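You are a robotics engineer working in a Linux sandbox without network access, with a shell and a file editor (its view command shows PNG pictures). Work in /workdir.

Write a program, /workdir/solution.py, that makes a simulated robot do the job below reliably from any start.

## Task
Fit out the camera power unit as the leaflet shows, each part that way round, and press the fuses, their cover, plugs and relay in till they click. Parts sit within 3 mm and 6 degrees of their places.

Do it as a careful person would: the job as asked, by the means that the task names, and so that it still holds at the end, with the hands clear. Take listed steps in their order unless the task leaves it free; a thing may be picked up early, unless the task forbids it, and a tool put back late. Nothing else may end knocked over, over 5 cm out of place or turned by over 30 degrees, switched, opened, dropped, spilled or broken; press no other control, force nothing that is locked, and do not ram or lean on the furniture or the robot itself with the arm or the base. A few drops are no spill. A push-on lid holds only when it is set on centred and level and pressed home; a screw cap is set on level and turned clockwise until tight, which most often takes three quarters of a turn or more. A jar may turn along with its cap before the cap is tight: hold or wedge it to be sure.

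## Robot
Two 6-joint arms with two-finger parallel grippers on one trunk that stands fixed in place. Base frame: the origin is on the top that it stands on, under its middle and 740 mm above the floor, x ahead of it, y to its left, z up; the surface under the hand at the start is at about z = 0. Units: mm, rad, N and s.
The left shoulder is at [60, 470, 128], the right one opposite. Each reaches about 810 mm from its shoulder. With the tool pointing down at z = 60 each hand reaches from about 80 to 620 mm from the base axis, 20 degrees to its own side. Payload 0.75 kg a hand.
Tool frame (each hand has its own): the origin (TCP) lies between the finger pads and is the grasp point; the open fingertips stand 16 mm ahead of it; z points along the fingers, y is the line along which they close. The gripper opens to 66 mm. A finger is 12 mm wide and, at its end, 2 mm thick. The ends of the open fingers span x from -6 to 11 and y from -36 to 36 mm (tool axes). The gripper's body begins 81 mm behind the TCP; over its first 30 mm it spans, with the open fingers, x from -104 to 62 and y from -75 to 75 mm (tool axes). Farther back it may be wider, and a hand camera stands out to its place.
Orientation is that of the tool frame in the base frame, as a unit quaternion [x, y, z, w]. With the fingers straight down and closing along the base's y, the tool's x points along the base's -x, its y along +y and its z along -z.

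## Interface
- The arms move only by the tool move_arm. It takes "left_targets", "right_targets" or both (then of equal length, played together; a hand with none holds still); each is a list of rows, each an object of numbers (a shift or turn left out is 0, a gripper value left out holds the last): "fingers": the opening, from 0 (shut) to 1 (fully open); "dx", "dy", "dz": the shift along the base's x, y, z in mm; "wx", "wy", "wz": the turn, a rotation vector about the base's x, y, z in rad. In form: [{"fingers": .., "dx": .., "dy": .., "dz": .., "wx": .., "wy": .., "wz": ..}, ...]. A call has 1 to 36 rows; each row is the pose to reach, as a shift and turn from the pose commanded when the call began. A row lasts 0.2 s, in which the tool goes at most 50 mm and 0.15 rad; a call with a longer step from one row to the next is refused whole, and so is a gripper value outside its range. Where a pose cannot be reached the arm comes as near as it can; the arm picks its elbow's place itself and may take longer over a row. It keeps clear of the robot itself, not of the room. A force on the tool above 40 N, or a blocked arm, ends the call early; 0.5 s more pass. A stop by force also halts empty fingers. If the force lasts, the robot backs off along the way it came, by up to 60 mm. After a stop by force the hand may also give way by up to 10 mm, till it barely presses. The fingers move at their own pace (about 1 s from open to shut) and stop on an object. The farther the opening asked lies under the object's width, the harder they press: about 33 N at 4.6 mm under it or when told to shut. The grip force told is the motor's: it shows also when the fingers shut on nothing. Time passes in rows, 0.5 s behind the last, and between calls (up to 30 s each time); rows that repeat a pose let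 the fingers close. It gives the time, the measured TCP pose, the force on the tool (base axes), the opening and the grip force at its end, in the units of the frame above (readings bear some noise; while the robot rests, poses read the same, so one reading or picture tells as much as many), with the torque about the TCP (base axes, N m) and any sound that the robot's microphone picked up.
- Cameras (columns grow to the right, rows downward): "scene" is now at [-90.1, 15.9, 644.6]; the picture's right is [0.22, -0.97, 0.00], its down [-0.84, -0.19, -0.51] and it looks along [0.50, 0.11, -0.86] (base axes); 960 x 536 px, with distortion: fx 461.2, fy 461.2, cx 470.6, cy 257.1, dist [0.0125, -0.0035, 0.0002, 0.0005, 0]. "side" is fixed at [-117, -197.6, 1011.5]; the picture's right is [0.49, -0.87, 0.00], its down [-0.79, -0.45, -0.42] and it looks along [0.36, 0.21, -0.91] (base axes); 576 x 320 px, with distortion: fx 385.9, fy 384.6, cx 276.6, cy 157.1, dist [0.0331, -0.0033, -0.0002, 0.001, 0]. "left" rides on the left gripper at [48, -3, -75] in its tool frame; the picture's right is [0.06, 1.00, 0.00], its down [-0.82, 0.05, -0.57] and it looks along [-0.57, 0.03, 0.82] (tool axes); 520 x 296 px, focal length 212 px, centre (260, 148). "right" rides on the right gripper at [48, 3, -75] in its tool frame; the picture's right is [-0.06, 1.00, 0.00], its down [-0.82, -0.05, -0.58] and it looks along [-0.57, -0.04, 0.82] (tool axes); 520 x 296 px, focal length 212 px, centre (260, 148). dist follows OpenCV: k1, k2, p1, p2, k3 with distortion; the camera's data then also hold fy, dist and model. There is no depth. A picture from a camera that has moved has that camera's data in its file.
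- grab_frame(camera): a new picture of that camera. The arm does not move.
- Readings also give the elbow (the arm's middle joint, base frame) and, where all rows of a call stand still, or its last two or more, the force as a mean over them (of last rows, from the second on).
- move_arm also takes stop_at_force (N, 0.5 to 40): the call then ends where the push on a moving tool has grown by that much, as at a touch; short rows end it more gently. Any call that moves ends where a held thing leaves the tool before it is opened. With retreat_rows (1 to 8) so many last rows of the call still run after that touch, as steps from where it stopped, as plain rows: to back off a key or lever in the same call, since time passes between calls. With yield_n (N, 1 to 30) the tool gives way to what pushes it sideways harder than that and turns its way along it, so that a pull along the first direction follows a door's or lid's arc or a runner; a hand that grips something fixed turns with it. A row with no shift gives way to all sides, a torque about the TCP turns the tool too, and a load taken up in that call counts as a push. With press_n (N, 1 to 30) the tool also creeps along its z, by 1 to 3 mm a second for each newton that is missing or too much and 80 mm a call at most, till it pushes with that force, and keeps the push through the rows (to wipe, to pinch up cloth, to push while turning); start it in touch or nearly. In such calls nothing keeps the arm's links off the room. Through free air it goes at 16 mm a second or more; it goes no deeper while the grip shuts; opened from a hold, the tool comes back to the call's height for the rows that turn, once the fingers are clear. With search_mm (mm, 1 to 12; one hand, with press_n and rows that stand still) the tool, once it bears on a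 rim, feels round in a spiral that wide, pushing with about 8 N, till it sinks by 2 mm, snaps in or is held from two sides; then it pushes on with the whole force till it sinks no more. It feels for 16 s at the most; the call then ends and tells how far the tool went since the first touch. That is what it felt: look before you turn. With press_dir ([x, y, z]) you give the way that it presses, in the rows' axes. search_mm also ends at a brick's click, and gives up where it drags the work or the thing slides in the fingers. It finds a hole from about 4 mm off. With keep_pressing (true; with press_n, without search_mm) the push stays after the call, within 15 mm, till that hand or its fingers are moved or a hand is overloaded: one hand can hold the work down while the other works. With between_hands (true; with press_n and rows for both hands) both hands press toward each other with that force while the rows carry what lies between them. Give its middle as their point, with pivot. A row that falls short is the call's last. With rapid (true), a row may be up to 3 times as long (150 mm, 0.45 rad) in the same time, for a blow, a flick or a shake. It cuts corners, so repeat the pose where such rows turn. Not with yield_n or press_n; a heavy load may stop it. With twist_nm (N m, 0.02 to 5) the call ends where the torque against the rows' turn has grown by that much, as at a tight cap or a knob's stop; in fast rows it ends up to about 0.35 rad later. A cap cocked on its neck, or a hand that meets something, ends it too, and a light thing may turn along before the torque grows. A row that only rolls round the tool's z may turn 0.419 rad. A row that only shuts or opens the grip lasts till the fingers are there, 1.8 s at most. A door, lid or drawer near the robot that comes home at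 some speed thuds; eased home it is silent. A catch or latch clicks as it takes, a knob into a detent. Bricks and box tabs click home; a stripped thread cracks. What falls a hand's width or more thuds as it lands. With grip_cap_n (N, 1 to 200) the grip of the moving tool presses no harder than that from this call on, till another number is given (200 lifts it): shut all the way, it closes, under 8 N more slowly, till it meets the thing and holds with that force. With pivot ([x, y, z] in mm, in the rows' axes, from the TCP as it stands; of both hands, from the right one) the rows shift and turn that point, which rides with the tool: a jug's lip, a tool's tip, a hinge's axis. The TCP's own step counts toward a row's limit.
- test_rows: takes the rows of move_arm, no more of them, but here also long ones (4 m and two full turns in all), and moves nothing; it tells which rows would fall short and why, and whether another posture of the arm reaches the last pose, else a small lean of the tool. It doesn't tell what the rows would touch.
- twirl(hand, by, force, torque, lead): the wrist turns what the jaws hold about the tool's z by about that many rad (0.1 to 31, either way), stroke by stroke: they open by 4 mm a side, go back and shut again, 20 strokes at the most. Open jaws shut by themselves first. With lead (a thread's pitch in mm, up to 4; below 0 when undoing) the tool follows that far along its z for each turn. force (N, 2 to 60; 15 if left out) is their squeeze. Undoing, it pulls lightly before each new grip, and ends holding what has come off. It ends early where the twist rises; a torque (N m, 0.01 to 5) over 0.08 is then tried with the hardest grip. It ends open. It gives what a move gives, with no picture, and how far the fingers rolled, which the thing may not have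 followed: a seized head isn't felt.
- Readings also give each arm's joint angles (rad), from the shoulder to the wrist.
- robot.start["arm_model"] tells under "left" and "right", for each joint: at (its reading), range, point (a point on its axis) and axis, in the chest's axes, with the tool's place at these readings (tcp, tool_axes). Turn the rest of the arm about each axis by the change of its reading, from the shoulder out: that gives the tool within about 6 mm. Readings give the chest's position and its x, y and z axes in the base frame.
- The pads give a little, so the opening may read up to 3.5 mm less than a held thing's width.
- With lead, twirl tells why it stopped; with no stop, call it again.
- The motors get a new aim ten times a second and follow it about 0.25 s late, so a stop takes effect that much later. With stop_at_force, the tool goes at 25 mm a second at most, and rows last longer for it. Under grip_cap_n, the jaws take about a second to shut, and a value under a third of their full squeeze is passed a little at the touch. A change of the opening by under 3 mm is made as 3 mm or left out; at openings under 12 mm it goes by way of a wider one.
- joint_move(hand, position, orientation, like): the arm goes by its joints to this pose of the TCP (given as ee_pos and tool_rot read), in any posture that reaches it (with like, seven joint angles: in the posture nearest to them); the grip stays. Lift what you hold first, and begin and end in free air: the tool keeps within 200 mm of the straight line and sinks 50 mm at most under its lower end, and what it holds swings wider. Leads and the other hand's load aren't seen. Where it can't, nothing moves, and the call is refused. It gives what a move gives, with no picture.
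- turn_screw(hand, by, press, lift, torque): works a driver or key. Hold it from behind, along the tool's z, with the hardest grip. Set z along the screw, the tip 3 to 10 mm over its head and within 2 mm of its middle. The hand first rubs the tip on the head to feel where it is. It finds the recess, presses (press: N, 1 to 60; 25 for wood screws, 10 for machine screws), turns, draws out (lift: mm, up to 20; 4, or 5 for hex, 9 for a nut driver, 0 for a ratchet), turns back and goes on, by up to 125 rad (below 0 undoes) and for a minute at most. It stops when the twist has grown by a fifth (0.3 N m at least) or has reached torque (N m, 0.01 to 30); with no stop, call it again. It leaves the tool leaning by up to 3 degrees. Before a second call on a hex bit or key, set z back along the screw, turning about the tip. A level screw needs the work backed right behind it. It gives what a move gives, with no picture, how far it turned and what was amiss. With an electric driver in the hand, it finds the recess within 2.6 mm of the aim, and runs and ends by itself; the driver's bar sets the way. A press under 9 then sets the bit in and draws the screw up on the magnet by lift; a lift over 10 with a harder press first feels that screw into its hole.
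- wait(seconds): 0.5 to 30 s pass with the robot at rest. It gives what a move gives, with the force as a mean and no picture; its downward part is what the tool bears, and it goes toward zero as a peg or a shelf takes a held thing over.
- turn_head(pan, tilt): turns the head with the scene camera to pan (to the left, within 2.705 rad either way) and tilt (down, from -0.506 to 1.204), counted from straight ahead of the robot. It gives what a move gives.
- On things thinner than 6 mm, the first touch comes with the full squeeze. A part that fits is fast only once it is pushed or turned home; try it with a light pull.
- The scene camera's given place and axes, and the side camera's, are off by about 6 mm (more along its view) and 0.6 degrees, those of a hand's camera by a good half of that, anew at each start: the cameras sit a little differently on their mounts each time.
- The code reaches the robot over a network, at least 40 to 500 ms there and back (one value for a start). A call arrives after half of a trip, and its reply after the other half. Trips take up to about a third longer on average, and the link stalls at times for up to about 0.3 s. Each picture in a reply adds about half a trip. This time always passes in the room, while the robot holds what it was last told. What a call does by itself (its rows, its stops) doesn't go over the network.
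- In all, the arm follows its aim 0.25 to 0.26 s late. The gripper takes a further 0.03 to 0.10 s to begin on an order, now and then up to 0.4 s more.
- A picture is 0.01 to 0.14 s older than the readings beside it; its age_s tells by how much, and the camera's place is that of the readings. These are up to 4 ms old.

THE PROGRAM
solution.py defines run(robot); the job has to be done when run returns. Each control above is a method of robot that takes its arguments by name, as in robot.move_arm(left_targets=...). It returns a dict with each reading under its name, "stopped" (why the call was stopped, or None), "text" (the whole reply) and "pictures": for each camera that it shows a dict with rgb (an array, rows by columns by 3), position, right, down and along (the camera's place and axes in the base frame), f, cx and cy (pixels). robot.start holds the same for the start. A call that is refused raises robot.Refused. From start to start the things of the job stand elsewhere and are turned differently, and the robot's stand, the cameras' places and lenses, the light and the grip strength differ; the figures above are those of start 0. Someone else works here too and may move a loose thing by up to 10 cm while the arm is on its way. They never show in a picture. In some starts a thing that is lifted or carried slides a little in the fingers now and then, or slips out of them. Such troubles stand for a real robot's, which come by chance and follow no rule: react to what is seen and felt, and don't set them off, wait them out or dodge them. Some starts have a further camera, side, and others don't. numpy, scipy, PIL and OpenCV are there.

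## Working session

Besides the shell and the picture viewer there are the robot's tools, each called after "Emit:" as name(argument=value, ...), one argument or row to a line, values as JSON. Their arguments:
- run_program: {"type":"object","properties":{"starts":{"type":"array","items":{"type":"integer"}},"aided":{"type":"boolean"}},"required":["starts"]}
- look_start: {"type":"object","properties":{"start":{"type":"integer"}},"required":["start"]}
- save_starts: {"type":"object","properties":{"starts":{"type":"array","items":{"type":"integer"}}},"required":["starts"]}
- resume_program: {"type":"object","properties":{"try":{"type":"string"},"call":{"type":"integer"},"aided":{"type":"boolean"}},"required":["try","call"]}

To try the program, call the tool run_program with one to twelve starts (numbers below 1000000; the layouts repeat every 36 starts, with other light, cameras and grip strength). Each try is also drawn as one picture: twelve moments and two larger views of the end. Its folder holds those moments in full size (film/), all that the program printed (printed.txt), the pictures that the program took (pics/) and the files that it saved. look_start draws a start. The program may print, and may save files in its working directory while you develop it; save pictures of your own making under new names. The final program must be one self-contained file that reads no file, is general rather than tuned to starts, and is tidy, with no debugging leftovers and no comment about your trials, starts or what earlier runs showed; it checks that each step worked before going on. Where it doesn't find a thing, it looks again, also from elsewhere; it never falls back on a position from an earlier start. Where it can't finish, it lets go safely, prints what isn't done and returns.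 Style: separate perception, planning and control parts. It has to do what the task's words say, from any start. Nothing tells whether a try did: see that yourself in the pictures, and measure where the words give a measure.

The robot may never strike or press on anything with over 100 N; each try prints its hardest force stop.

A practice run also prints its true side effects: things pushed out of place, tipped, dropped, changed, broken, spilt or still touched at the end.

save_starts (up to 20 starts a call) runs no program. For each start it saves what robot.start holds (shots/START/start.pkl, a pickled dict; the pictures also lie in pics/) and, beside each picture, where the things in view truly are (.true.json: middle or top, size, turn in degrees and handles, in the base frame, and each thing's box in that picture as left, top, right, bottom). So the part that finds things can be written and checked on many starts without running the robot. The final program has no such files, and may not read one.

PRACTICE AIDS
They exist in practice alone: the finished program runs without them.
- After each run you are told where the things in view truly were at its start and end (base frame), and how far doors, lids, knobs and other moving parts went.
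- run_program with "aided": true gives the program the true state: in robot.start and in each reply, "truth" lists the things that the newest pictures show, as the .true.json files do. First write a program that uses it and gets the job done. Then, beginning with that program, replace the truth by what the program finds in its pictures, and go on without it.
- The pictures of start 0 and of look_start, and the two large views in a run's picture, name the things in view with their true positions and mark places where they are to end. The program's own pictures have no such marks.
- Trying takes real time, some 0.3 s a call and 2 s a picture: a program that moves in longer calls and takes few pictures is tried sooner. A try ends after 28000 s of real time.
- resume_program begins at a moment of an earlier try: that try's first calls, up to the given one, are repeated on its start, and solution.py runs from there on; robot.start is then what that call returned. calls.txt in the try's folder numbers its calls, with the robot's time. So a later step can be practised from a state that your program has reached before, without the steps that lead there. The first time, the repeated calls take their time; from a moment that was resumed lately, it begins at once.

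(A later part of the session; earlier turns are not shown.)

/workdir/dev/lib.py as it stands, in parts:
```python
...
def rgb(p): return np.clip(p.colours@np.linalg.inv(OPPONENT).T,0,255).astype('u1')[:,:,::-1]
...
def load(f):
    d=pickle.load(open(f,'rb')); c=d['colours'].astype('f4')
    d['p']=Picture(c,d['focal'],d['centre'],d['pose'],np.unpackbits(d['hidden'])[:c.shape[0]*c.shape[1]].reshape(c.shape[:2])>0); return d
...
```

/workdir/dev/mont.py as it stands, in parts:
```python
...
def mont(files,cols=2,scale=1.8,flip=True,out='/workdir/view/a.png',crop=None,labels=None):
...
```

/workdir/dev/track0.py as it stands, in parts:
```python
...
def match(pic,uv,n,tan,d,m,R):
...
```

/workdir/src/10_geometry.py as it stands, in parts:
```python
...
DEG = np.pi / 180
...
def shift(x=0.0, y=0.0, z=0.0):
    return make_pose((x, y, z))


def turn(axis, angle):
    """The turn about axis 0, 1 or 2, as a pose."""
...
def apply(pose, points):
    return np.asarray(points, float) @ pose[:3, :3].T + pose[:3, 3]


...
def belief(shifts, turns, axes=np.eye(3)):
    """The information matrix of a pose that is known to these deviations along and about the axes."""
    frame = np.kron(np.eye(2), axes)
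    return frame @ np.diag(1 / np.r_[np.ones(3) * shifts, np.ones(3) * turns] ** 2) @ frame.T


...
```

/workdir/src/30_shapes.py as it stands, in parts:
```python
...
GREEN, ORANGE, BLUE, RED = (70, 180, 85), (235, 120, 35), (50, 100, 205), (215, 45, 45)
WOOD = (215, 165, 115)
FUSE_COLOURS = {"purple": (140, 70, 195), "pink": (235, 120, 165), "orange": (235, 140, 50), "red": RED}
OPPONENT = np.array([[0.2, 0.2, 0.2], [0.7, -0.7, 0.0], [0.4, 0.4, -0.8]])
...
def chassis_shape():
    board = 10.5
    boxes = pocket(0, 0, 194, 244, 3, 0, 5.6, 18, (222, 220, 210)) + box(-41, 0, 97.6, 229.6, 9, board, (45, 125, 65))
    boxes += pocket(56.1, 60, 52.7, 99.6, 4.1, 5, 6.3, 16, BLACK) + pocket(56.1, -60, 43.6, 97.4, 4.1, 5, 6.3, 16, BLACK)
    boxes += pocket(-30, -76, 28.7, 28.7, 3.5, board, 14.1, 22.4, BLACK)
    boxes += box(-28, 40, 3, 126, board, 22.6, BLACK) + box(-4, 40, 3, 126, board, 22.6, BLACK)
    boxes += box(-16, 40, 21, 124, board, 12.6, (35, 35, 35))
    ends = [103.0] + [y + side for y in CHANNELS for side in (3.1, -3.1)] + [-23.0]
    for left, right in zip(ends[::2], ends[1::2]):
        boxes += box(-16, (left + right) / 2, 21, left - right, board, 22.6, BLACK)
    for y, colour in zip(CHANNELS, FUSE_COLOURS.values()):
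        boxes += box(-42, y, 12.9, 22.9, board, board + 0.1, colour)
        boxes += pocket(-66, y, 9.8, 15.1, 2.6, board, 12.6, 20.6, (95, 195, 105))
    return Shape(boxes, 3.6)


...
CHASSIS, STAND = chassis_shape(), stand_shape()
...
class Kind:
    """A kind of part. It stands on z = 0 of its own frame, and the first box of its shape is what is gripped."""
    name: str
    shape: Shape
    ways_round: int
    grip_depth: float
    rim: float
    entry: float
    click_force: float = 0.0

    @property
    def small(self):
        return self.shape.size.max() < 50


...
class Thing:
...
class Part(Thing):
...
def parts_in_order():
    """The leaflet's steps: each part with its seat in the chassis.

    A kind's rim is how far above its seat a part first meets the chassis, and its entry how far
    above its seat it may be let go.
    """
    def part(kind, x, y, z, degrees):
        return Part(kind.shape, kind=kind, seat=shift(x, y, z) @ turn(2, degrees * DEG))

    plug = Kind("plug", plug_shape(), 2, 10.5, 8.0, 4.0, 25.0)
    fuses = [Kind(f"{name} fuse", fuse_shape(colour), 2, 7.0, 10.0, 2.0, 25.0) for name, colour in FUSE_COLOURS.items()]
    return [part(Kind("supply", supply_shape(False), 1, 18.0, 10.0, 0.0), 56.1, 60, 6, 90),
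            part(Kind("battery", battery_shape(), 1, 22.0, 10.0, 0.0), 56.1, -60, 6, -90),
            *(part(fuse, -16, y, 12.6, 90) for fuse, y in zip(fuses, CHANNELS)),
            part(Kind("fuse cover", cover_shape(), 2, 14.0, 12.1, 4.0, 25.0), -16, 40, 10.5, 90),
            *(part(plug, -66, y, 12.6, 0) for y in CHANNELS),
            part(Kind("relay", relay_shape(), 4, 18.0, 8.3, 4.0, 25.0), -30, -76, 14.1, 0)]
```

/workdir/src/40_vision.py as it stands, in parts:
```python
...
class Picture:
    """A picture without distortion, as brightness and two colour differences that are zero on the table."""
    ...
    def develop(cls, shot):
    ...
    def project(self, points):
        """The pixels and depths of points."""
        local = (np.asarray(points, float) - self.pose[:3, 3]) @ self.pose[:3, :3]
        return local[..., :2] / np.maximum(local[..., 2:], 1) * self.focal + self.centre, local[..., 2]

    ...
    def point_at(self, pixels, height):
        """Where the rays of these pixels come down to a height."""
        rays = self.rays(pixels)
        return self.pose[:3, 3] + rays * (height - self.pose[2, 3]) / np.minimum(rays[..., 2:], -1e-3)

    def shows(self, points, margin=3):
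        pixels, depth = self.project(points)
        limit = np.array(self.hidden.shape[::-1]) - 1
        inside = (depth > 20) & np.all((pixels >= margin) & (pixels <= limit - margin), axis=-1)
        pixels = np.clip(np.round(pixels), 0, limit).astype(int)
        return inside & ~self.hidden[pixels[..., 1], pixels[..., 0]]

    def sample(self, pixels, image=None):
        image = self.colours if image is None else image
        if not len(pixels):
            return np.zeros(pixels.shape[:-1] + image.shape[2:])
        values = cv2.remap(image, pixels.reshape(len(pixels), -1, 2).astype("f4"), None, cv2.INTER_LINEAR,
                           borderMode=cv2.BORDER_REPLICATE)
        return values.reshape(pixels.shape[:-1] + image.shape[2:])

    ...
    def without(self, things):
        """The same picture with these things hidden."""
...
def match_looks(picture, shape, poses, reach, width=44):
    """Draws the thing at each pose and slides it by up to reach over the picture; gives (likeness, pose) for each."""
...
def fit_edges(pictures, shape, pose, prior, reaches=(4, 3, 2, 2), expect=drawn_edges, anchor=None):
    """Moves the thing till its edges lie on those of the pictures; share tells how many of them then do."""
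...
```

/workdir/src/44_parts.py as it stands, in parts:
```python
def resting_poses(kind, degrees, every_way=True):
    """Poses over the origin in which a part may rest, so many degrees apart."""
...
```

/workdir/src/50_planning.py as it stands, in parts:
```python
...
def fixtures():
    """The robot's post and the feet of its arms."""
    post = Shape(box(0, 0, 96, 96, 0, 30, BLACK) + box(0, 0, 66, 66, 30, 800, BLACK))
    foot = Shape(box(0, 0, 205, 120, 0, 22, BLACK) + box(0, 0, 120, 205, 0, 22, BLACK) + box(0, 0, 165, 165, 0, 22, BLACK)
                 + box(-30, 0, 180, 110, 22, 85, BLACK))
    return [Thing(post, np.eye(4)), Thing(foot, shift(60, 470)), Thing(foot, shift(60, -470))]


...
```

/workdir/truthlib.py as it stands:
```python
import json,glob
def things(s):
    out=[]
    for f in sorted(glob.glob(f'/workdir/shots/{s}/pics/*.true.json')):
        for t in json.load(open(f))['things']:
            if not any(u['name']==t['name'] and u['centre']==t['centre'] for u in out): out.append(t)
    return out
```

View /workdir/view/a.png

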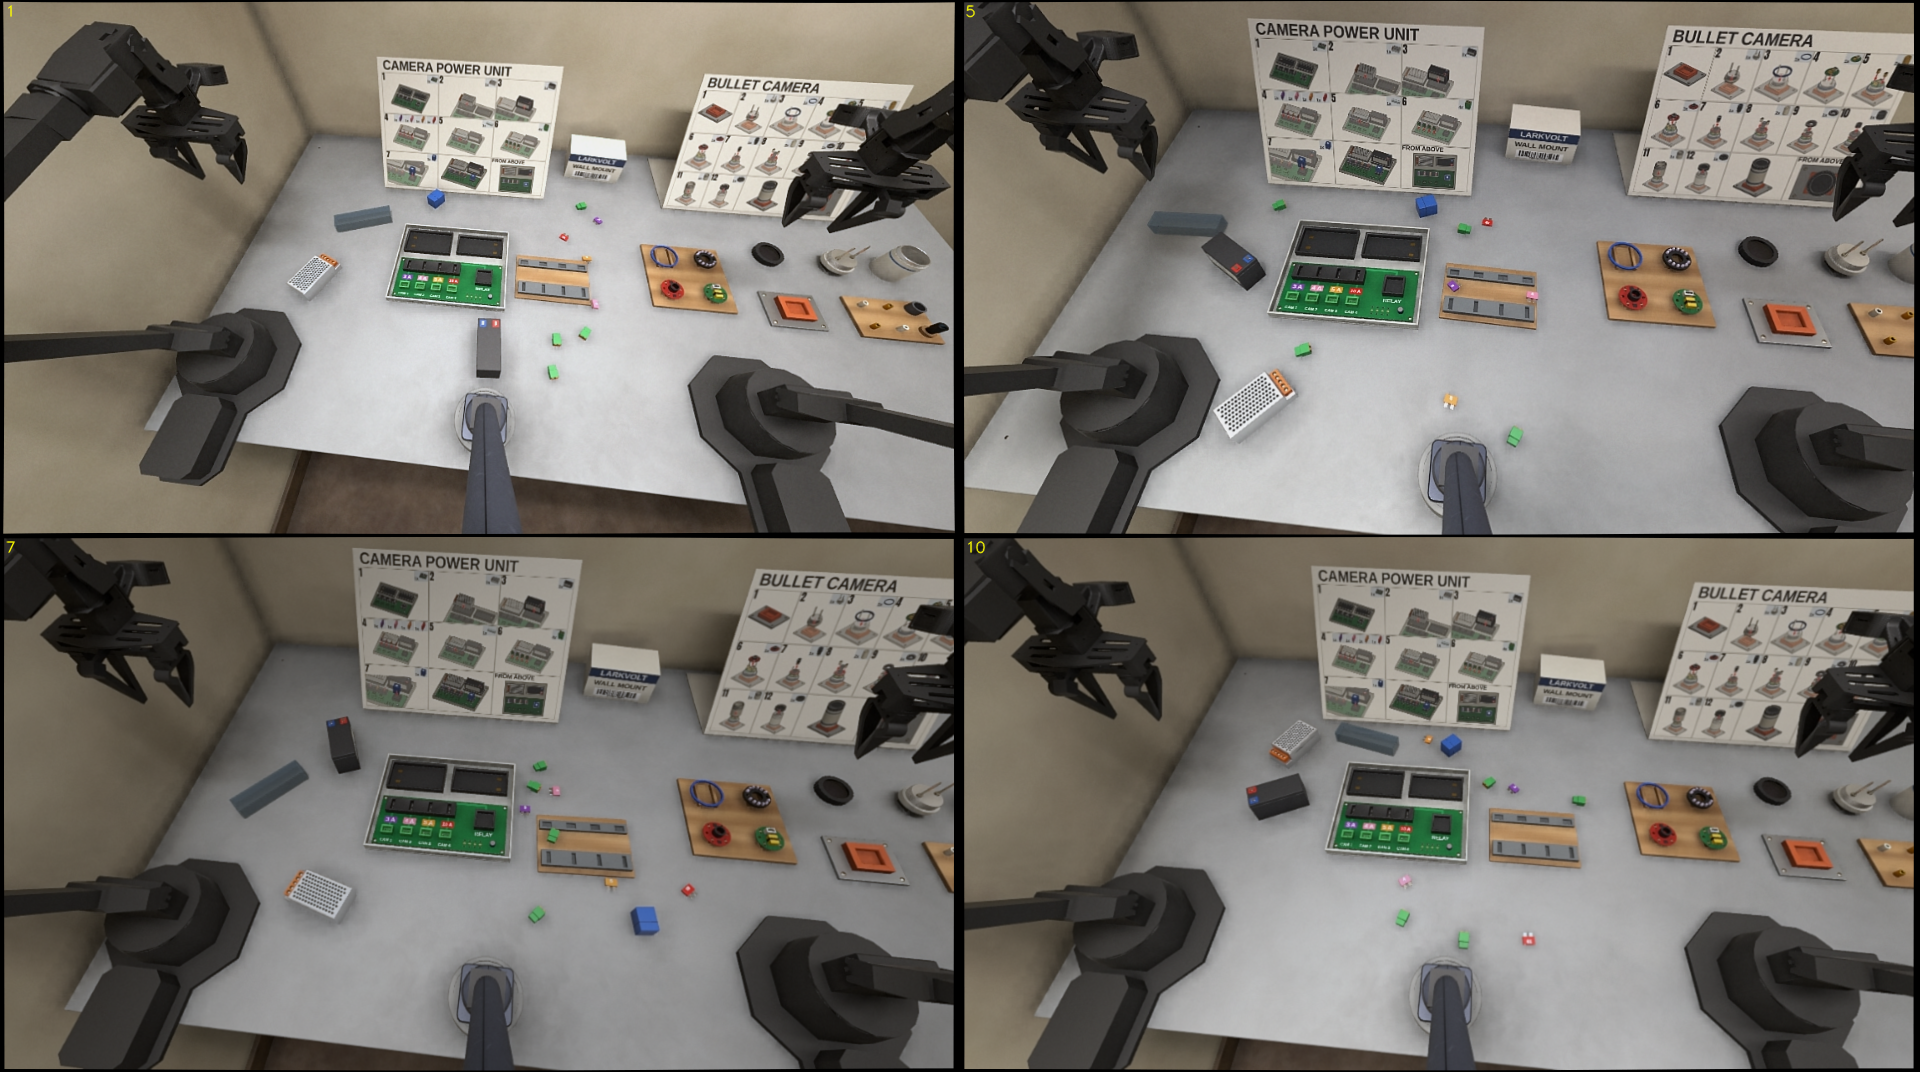

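```bash
cd /workdir && cat > src/46_survey.py <<'E'


CELL = 2.0
GROUND = np.stack(np.meshgrid(np.arange(-70, 760, CELL), np.arange(-640, 700, CELL), 3.0, indexing="ij"), -1)[:, :, 0]


def blurred(image, millimetres):
    image = np.asarray(image, "f4")
    if millimetres < 16:
        return cv2.GaussianBlur(image, (0, 0), millimetres / CELL)
    small = cv2.resize(image, None, fx=0.25, fy=0.25, interpolation=cv2.INTER_AREA)
    return cv2.resize(cv2.GaussianBlur(small, (0, 0), millimetres / CELL / 4), image.shape[1::-1])


def grown(mask, millimetres):
    """A mask widened, or with a negative width narrowed."""
    disc = cv2.getStructuringElement(cv2.MORPH_ELLIPSE, (2 * round(abs(millimetres) / CELL) + 1,) * 2)
    return (cv2.dilate if millimetres > 0 else cv2.erode)(mask.astype("u1"), disc) > 0


def patches(mask, least_area):
    """The connected pieces of a mask, the largest first."""
    _, labels, stats, _ = cv2.connectedComponentsWithStats(mask.astype("u1"))
    areas = stats[1:, cv2.CC_STAT_AREA] * CELL ** 2
    return [labels == label + 1 for label in np.argsort(-areas) if areas[label] >= least_area]


def hull(mask):
    return cv2.fillConvexPoly(np.zeros(mask.shape, "u1"), cv2.convexHull(cv2.findNonZero(mask.astype("u1"))), 1) > 0


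def tones(colours):
    """Colours as the logarithm of brightness and two chromas that don't change with the light."""
    bright = np.maximum(colours[..., :1], 0) + 3
    return np.concatenate([np.log(bright), colours[..., 1:] / bright], -1)


class Overview:
    """A picture spread out over the table, each cell with its tone relative to the bare table round it."""

    def __init__(self, picture):
        self.picture, self.pixels = picture, picture.project(GROUND)[0]
        self.seen = picture.shows(GROUND, 10)
        tone = tones(blurred(picture.sample(self.pixels), 1.2))
        smooth = blurred(tone, 2.0)
        near = self.seen & (abs(GROUND[..., 0] - 250) < 250) & (abs(GROUND[..., 1]) < 420)
        grey = near & (np.linalg.norm(smooth[..., 1:], axis=2) < 0.25)
        table = np.median(smooth[grey], axis=0) if grey.any() else np.zeros(3)
        for step in range(6):
            self.bare = (self.seen if step else near) & np.all(abs(smooth - table) < (0.25, 0.06, 0.06), axis=2)
            self.bare = grown(grown(self.bare, -4), 4)
            weight = self.bare[..., None]
            table = np.dstack([(blurred(smooth[..., i] * self.bare, width) + 1e-3 * np.broadcast_to(table, tone.shape)[..., i])
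                               / (blurred(weight, width) + 1e-3) for i, width in enumerate((30, 120, 120))])
        self.tone = tone - table

    def covered(self, things):
        """The cells that these things stand on or hide."""
        return self.picture.sample(self.pixels, self.picture.without(things).hidden.astype("f4")) > 0.5

    def coloured(self, colour, spread=0.22):
        """How much each cell is of a colour, from 0 to 1; a grey goes by brightness alone."""
        wanted = tones(OPPONENT @ colour)
        strength, chroma = np.linalg.norm(wanted[1:]), np.linalg.norm(self.tone[..., 1:], axis=2)
        if strength < 0.1:
            return np.clip(-self.tone[..., 0] / 0.7, 0, 1) ** 2 * (chroma < 0.3) * self.seen
        off = np.arccos(np.clip(self.tone[..., 1:] @ wanted[1:] / (strength * chroma + 1e-6), -1, 1))
        return np.exp(-0.5 * (off / spread) ** 2) * np.exp(-2 * np.log(chroma / strength + 1e-6) ** 2) * self.seen

    def seeds(self, kind, allowed, count):
        """The places that stand out most by the colour of a kind of part."""
        low, high = kind.shape.low[kind.marker], kind.shape.high[kind.marker]
        width = np.median(high - low) / 3.5
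        amount = self.coloured(np.linalg.solve(OPPONENT, kind.shape.colours[kind.marker]))
        score = (blurred(amount, width) - 0.9 * blurred(amount, 3 * width)) * allowed
        for _ in range(count):
            cell = np.unravel_index(score.argmax(), score.shape)
            if score[cell] < 0.03:
                break
            yield self.picture.point_at(self.pixels[cell], min(high - low) / 2 if kind.small else (low[2] + high[2]) / 2)
            score[np.linalg.norm(GROUND - GROUND[cell], axis=2) < 0.6 * max(high - low) + 3] = 0


def find_flat(overview, shape, places, degrees, reach):
    """The best (likeness, pose) of a thing that stands level near one of the places."""
    options = [option for place in places for option in
               match_looks(overview.picture, shape, [shift(*place[:2]) @ turn(2, yaw * DEG) for yaw in degrees], reach)]
    score, pose = max(options, key=lambda option: option[0], default=(0.0, None))
    if score < 0.45:
        return None
    return fit_edges([overview.picture], shape, pose, belief([8, 8, 0.05], [1e-4, 1e-4, 0.1]), (5, 4, 3, 2, 2)).pose


def find_chassis(overview):
    boards = patches(grown(overview.coloured(BOARD_GREEN, 0.3) > 0.3, 4), 6000)
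    return find_flat(overview, CHASSIS, [GROUND[board].mean(0) for board in boards[:2]], range(0, 360, 6), 75)


def find_boards(overview):
    """The fuse stand's pose, and the cells of the other wooden boards."""
    wood = grown(grown(overview.coloured(WOOD, 0.16) > 0.45, -2), 2) & (GROUND[..., 0] < 520) & (GROUND[..., 1] < 400)
    boards = [hull(board) for board in patches(grown(grown(wood, 16), -16), 4000)]
    stand = find_flat(overview, STAND, [GROUND[board].mean(0) for board in boards], range(-12, 13, 4), 25)
    others = [board for board in boards if stand is None or np.linalg.norm(GROUND[board].mean(0) - stand[:3, 3]) > 70]
    return stand, np.any(others + [np.zeros(wood.shape, bool)], axis=0)


def find_backdrop(overview):
    """The cells of the walls and of what stands before them."""
    clutter = grown(grown(overview.seen & ~overview.bare, -4), 4)
    rim = ~grown(np.pad(overview.seen[1:-1, 1:-1], 1), -6)
    warm = clutter & (overview.tone[..., 2] > 0.04) & (overview.tone[..., 2] < 0.7) & (abs(overview.tone[..., 1]) < 0.25)
    backdrop = np.any([patch for patch in patches(grown(warm, 4), 8000) if (patch & rim).any()] + [~overview.seen], axis=0)
    return ~patches(~backdrop, 0)[0]


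def spot_parts(overview, kind, allowed, count):
    """Where parts of a kind seem to be: (likeness, pose), the likeliest first."""
    found = []
    for seed in overview.seeds(kind, allowed, count):
        marker = (kind.shape.low[kind.marker] + kind.shape.high[kind.marker]) / 2
        poses = [shift(*(seed - apply(pose, marker))[:2]) @ pose for pose in resting_poses(kind, 20 if kind.small else 8, False)]
        found.append(max(match_looks(overview.picture, kind.shape, poses, 7 if kind.small else 25), key=lambda match: match[0]))
    return sorted(found, key=lambda match: -match[0])
E
python3 - <<'E'
p='/workdir/src/30_shapes.py'; s=open(p).read()
s=s.replace("WOOD = (215, 165, 115)","WOOD, BOARD_GREEN = (215, 160, 105), (45, 125, 65)").replace("9, board, (45, 125, 65))","9, board, BOARD_GREEN)")
s=s.replace("    click_force: float = 0.0\n","    click_force: float = 0.0\n    marker: int = 0\n").replace('1, 18.0, 10.0, 0.0), 56.1, 60','1, 18.0, 10.0, 0.0, marker=2), 56.1, 60')
open(p,'w').write(s)
E
cat > dev/s2.py <<'E'
from lib import *
from truthlib import things as TT
NM={'supply':'supply module','battery':'backup battery','plug':'output plug','relay':'blue relay'}
ims=[];lab=[]
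for s in map(int,sys.argv[1:]):
    t0=time.time(); p=Picture.develop(pickle.load(open(f'runs/008_start{s}/scene.pkl','rb'))); p=p.without(fixtures()); ov=Overview(p)
    ch=find_chassis(ov); stand,boards=find_boards(ov); back=find_backdrop(ov); t1=time.time()
    allowed=~(back|grown(boards,4)|ov.covered([Thing(CHASSIS,ch)])); T=TT(s); out=[]
    im=rgb(Picture(p.sample(ov.pixels),1,0,None)).copy(); im[~ov.bare]=im[~ov.bare]*.7+np.array([0,0,70]); im[back]=im[back]*.6+np.array([90,0,0]); im[boards]=im[boards]*.6+np.array([0,90,0])
    for k in dict.fromkeys(q.kind for q in parts_in_order()):
        F=spot_parts(ov,k,allowed,7 if k.name=='plug' else 3); tr=[t['centre'] for t in T if t['name']==NM.get(k.name,k.name)]
        out.append(k.name[:4]+':'+','.join('%d%s'%(sc*100,'' if not tr else '*' if min(np.linalg.norm((apply(P,k.shape.centre)-c)[:2]) for c in tr)<22 else '') for sc,P in F))
    print(s,'%.1f %.1f'%(t1-t0,time.time()-t1),ch[:2,3].round(),None if stand is None else stand[:2,3].round(),*out)
    ims.append(im[::-1,::-1].copy()); lab.append(str(s))
mont(ims[:6],3,1,False,labels=lab[:6])
E
python3 dev/s2.py 1 5 7 10 0 2 3 4 6 8 9 11
```

```text
1 1.7 4.6 [317.  92.] [ 306. -134.] supp:77*,51,50 batt:49,48,33 purp:89* pink:81,64,57* oran:80*,76,76 red :92*,52,51 fuse:66,62*,34 plug:96*,96*,93*,92*,90*,89*,77* rela:94*,88*,51*
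5 1.6 4.9 [302. 181.] [280. -57.] supp:50,48,47 batt:88,52,49 purp:81*,80* pink:52*,32,29 oran:71,71,59 red :92*,71,57 fuse:53*,45,45 plug:96*,96*,95,94,93,89*,88* rela:90,78,42
7 1.6 4.8 [315.  96.] [ 260. -158.] supp:75*,51,50 batt:93*,93*,49 purp:88* pink:84,80*,69 oran:87*,66,59 red :93*,74,56 fuse:70*,57*,47 plug:96*,95*,93*,92*,88*,67*,67* rela:93*,62*,50
10 1.7 4.8 [300. 101.] [ 271. -148.] supp:83*,83*,51 batt:95*,50,48 purp:88*,85* pink:79,79*,74 oran:88*,73,65 red :80,56,54 fuse:60,54*,43 plug:95*,95*,94*,93*,88*,86*,84* rela:94*,78*,16*
0 1.6 4.7 [312. 107.] [ 276. -136.] supp:53,53,52 batt:92*,56,47 purp:93* pink:83,64,55 oran:60,58,56 red :93*,57,55 fuse:60*,56,46 plug:95*,95*,95*,93*,86*,84*,44 rela:89*,45,33
2 1.6 4.4 [326. 201.] [294. -48.] supp:48,47,46 batt:75*,49,47 purp:78 pink:79,68,66 oran:73,67,57 red :61,53,53 fuse:74,69*,34 plug:94*,91*,91*,91*,91*,47,46 rela:93*,91*,42
3 1.7 4.5 [323. 100.] [ 293. -148.] supp:83*,48,47 batt:90*,50,49 purp:93* pink:81,69,69 oran:62,57,56 red :72,52,51 fuse:77*,64,52 plug:94*,94*,94*,93*,93,92*,49 rela:94*,80*,48
4 1.6 5.0 [252. 148.] [216. -95.] supp:79*,78*,48 batt:88*,51,50 purp:91*,86* pink:84*,82*,64 oran:91*,70,69 red :91*,64,59 fuse:71*,64*,40 plug:95*,92*,92*,92*,88*,85*,83* rela:89*,77,21*
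6 1.7 4.9 [323. 109.] [ 288. -136.] supp:78*,52,51 batt:80*,51,48 purp:90*,72* pink:84,81*,80* oran:76,75,67 red :92*,92*,69 fuse:56,41,39* plug:94*,94*,93*,92*,92*,87*,84* rela:89*,57*,37
8 1.6 4.9 [322. 100.] [ 286. -148.] supp:79*,54,50 batt:89*,88*,49 purp:91*,83* pink:82,81*,78* oran:91*,75,74 red :91*,69,55 fuse:57,54,41 plug:95*,94*,94*,93*,93*,93*,87* rela:91*,86*,42
9 1.5 4.4 [306. 115.] [ 272. -128.] supp:52,51,49 batt:92*,47,47 purp:89*,84* pink:84*,82,71 oran:89*,69,68 red :92*,73,53 fuse:65,58*,44 plug:95*,94*,93*,93*,92*,89*,87* rela:93*,86,45
11 1.6 4.5 [298.  99.] [ 263. -143.] supp:52,51,48 batt:89*,48,47 purp:89*,88* pink:80,78*,76* oran:65*,64*,57 red :91*,55,52 fuse:70*,58*,43 plug:95*,95*,95*,95*,92*,89*,88* rela:94*,66,34
```

View /workdir/view/a.png

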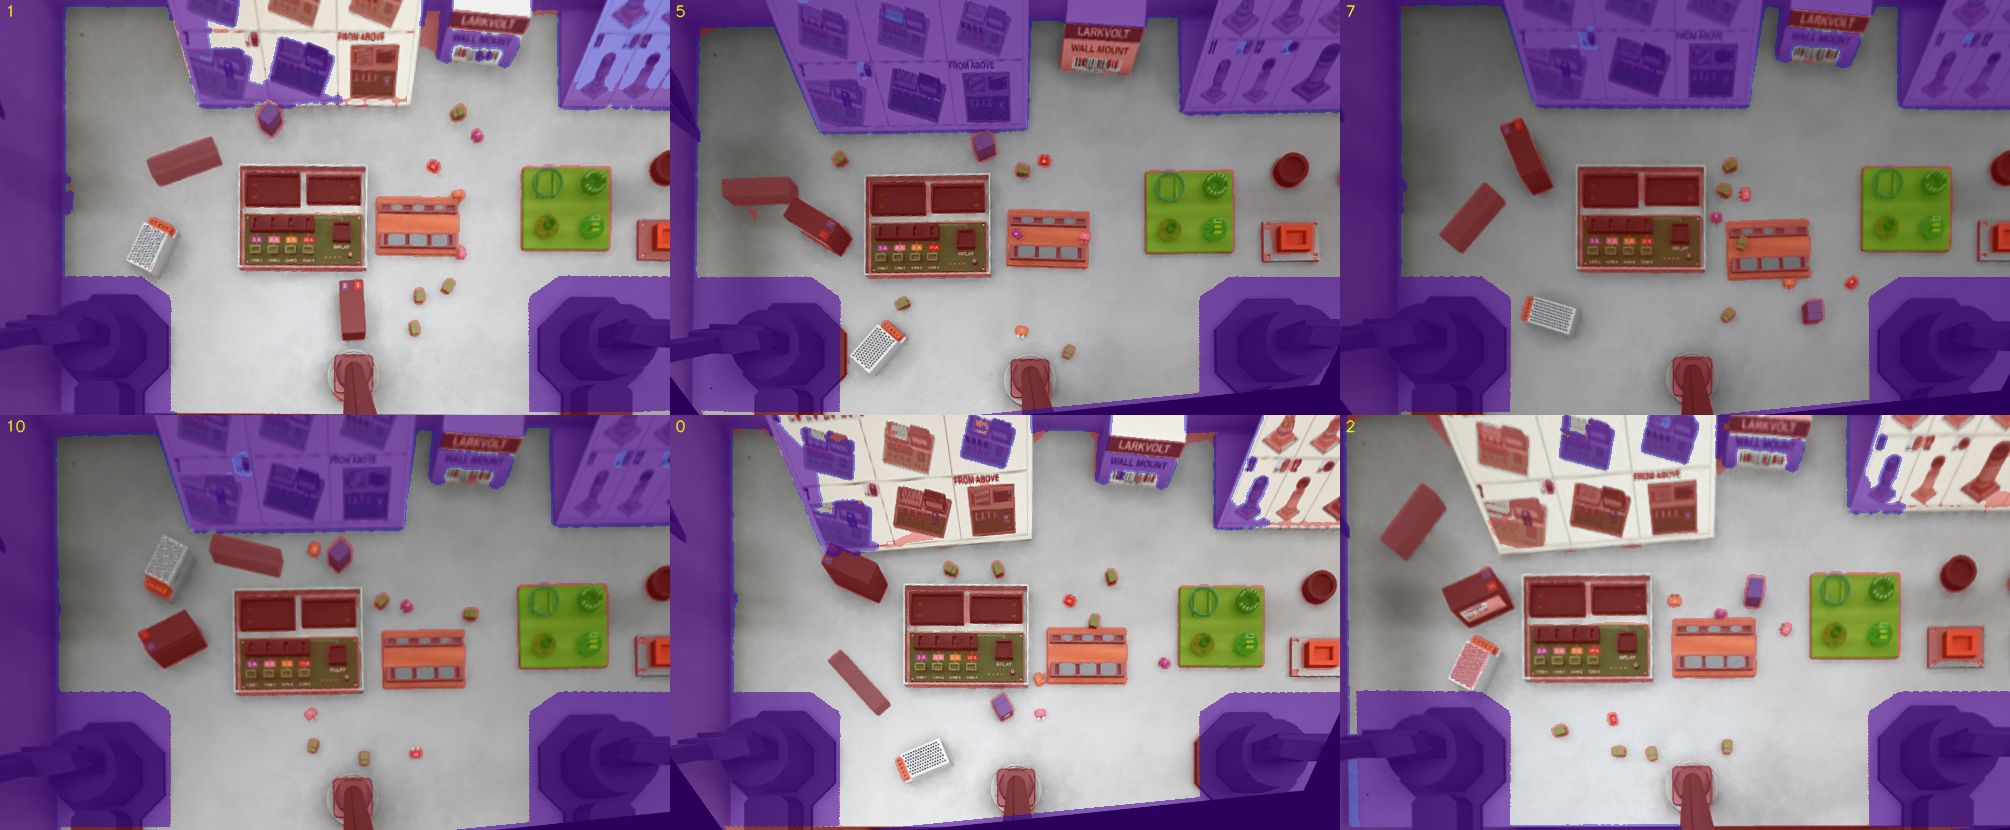

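```bash
cd /workdir && cat > dev/s3.py <<'E'
from lib import *
R={}
for s in range(0,36):
    for f in glob.glob(f'shots/{s}/pics/*scene.true.json'):
        st=pickle.load(open(f'shots/{s}/start.pkl','rb')); p=Picture.develop(st['pictures']['scene']); ov=Overview(p)
        for t in json.load(open(f))['things']:
            n=t['name']
            if not any(k in n for k in('fuse','plug','relay','supply','battery')): continue
            c=np.array(t['centre']); px=p.project(c)[0]; g=p.point_at(px,3.0); r=18 if max(t['size'])<50 else 60 if 'supply' in n else 22
            m=(np.linalg.norm(GROUND-g,axis=2)<r)&ov.seen
            if m.sum()<20: continue
            T=ov.tone[m]; ch=np.linalg.norm(T[:,1:],axis=1); k=np.argsort(-ch)[:25] if ('cover' not in n and 'batt' not in n) else np.argsort(T[:,0])[:200]
            v=np.median(T[k],0); R.setdefault(n,[]).append((v[0],np.hypot(*v[1:]),np.arctan2(v[2],v[1])/DEG))
for n,v in R.items():
    v=np.array(v); print('%15s'%n,len(v),'bright',np.percentile(v[:,0],[10,50,90]),'chroma',np.percentile(v[:,1],[5,25,50,90]),'hue',np.percentile(v[:,2],[5,25,50,75,95]).round())
for n,c in dict(GREEN=GREEN,ORANGE=ORANGE,BLUE=BLUE,WOOD=WOOD,cover=(125,150,170),**FUSE_COLOURS).items(): t=tones(OPPONENT@c); print(n,np.hypot(*t[1:]).round(2),(np.arctan2(t[2],t[1])/DEG).round(),end='; ')
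E
python3 dev/s3.py
```

```text
  supply module 36 bright [-0.49 -0.37 -0.28] chroma [0.44 0.88 1.06 1.48] hue [50. 51. 52. 53. 55.]
 backup battery 36 bright [-1.08 -0.77 -0.61] chroma [0.01 0.02 0.03 0.04] hue [-66. -26.   8.  30.  56.]
    purple fuse 36 bright [-0.28 -0.22 -0.18] chroma [0.49 0.64 0.67 0.71] hue [-55. -53. -52. -51. -18.]
      pink fuse 36 bright [-0.12  0.05  0.15] chroma [0.17 0.27 0.4  0.57] hue [-19.  -5.   8.  12.  31.]
    orange fuse 36 bright [-0.15 -0.08 -0.01] chroma [0.52 0.71 0.92 1.16] hue [60. 61. 62. 66. 71.]
       red fuse 36 bright [-0.46 -0.41 -0.35] chroma [0.86 1.13 1.32 1.57] hue [31. 31. 32. 33. 33.]
    output plug 144 bright [-0.58 -0.31 -0.24] chroma [0.66 0.8  0.92 1.  ] hue [157. 158. 158. 159. 160.]
     blue relay 36 bright [-0.36 -0.25 -0.17] chroma [0.8  1.1  1.2  1.26] hue [-109. -109. -109. -108. -107.]
     fuse cover 36 bright [-0.56 -0.44 -0.3 ] chroma [0.12 0.15 0.16 0.19] hue [-131. -127. -126. -125. -124.]
     fuse stand 30 bright [-0.02  0.01  0.02] chroma [0.67 0.7  0.71 0.72] hue [60. 60. 61. 61. 61.]
GREEN 1.19 157.0; ORANGE 1.72 55.0; BLUE 1.48 -109.0; WOOD 0.77 60.0; cover 0.34 -124.0; purple 1.04 -56.0; pink 0.76 7.0; orange 1.46 59.0; red 2.14 30.0; 
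```

```bash
cd /workdir && ls && wc -l src/*.py dev/*.py | tail -60 && cat build.py
```

```text
build.py
dev
layouts.txt
pics
runs
shots
solution.py
src
start0
truthlib.py
view
    83 src/10_geometry.py
    85 src/20_kinematics.py
   186 src/30_shapes.py
   256 src/40_vision.py
    97 src/42_hand.py
    62 src/44_parts.py
   124 src/46_survey.py
   197 src/50_planning.py
   140 src/52_grips.py
   127 src/60_control.py
   216 src/70_job.py
    26 dev/an1.py
    29 dev/an2.py
    10 dev/an3.py
    47 dev/an4.py
    21 dev/an5.py
    44 dev/ba1.py
    51 dev/ba2.py
    36 dev/base2.py
    27 dev/crops.py
    15 dev/crops2.py
    38 dev/devtools.py
    46 dev/e10.py
    69 dev/e11.py
    53 dev/e12.py
    66 dev/e13.py
    63 dev/e14.py
    21 dev/e5.py
    20 dev/e6.py
    22 dev/e7.py
    22 dev/e8.py
    34 dev/e9.py
    17 dev/ex1.py
    40 dev/ex2.py
    35 dev/ex3.py
    35 dev/ex4.py
    39 dev/ex_base.py
    36 dev/ex_view.py
    50 dev/fing.py
    36 dev/kin0.py
    10 dev/kv.py
    38 dev/lib.py
    18 dev/mont.py
     6 dev/q1.py
    15 dev/rect.py
     5 dev/s1.py
    15 dev/s2.py
    16 dev/s3.py
    17 dev/t1.py
    16 dev/t2.py
    18 dev/t3.py
     8 dev/t4.py
    20 dev/t5.py
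    25 dev/t6.py
    93 dev/track0.py
    27 dev/truthworld.py
  2968 total
import sys,glob,re
"""build.py [final | experiment-file]"""
mode=sys.argv[1] if len(sys.argv)>1 else 'dev'
text=''.join(open(f).read() for f in sorted(glob.glob('/workdir/src/[1-8]*.py')))
if mode=='final':
    text=''.join(l for l in text.splitlines(True) if not l.rstrip().endswith('#dev'))
else:
    text+=open('/workdir/dev/devtools.py').read()
    if mode!='dev': text+=open(mode).read()
open('/workdir/solution.py','w').write(text.rstrip()+'\n'); compile(text,'solution.py','exec'); print(len(text.splitlines()),'lines')
```

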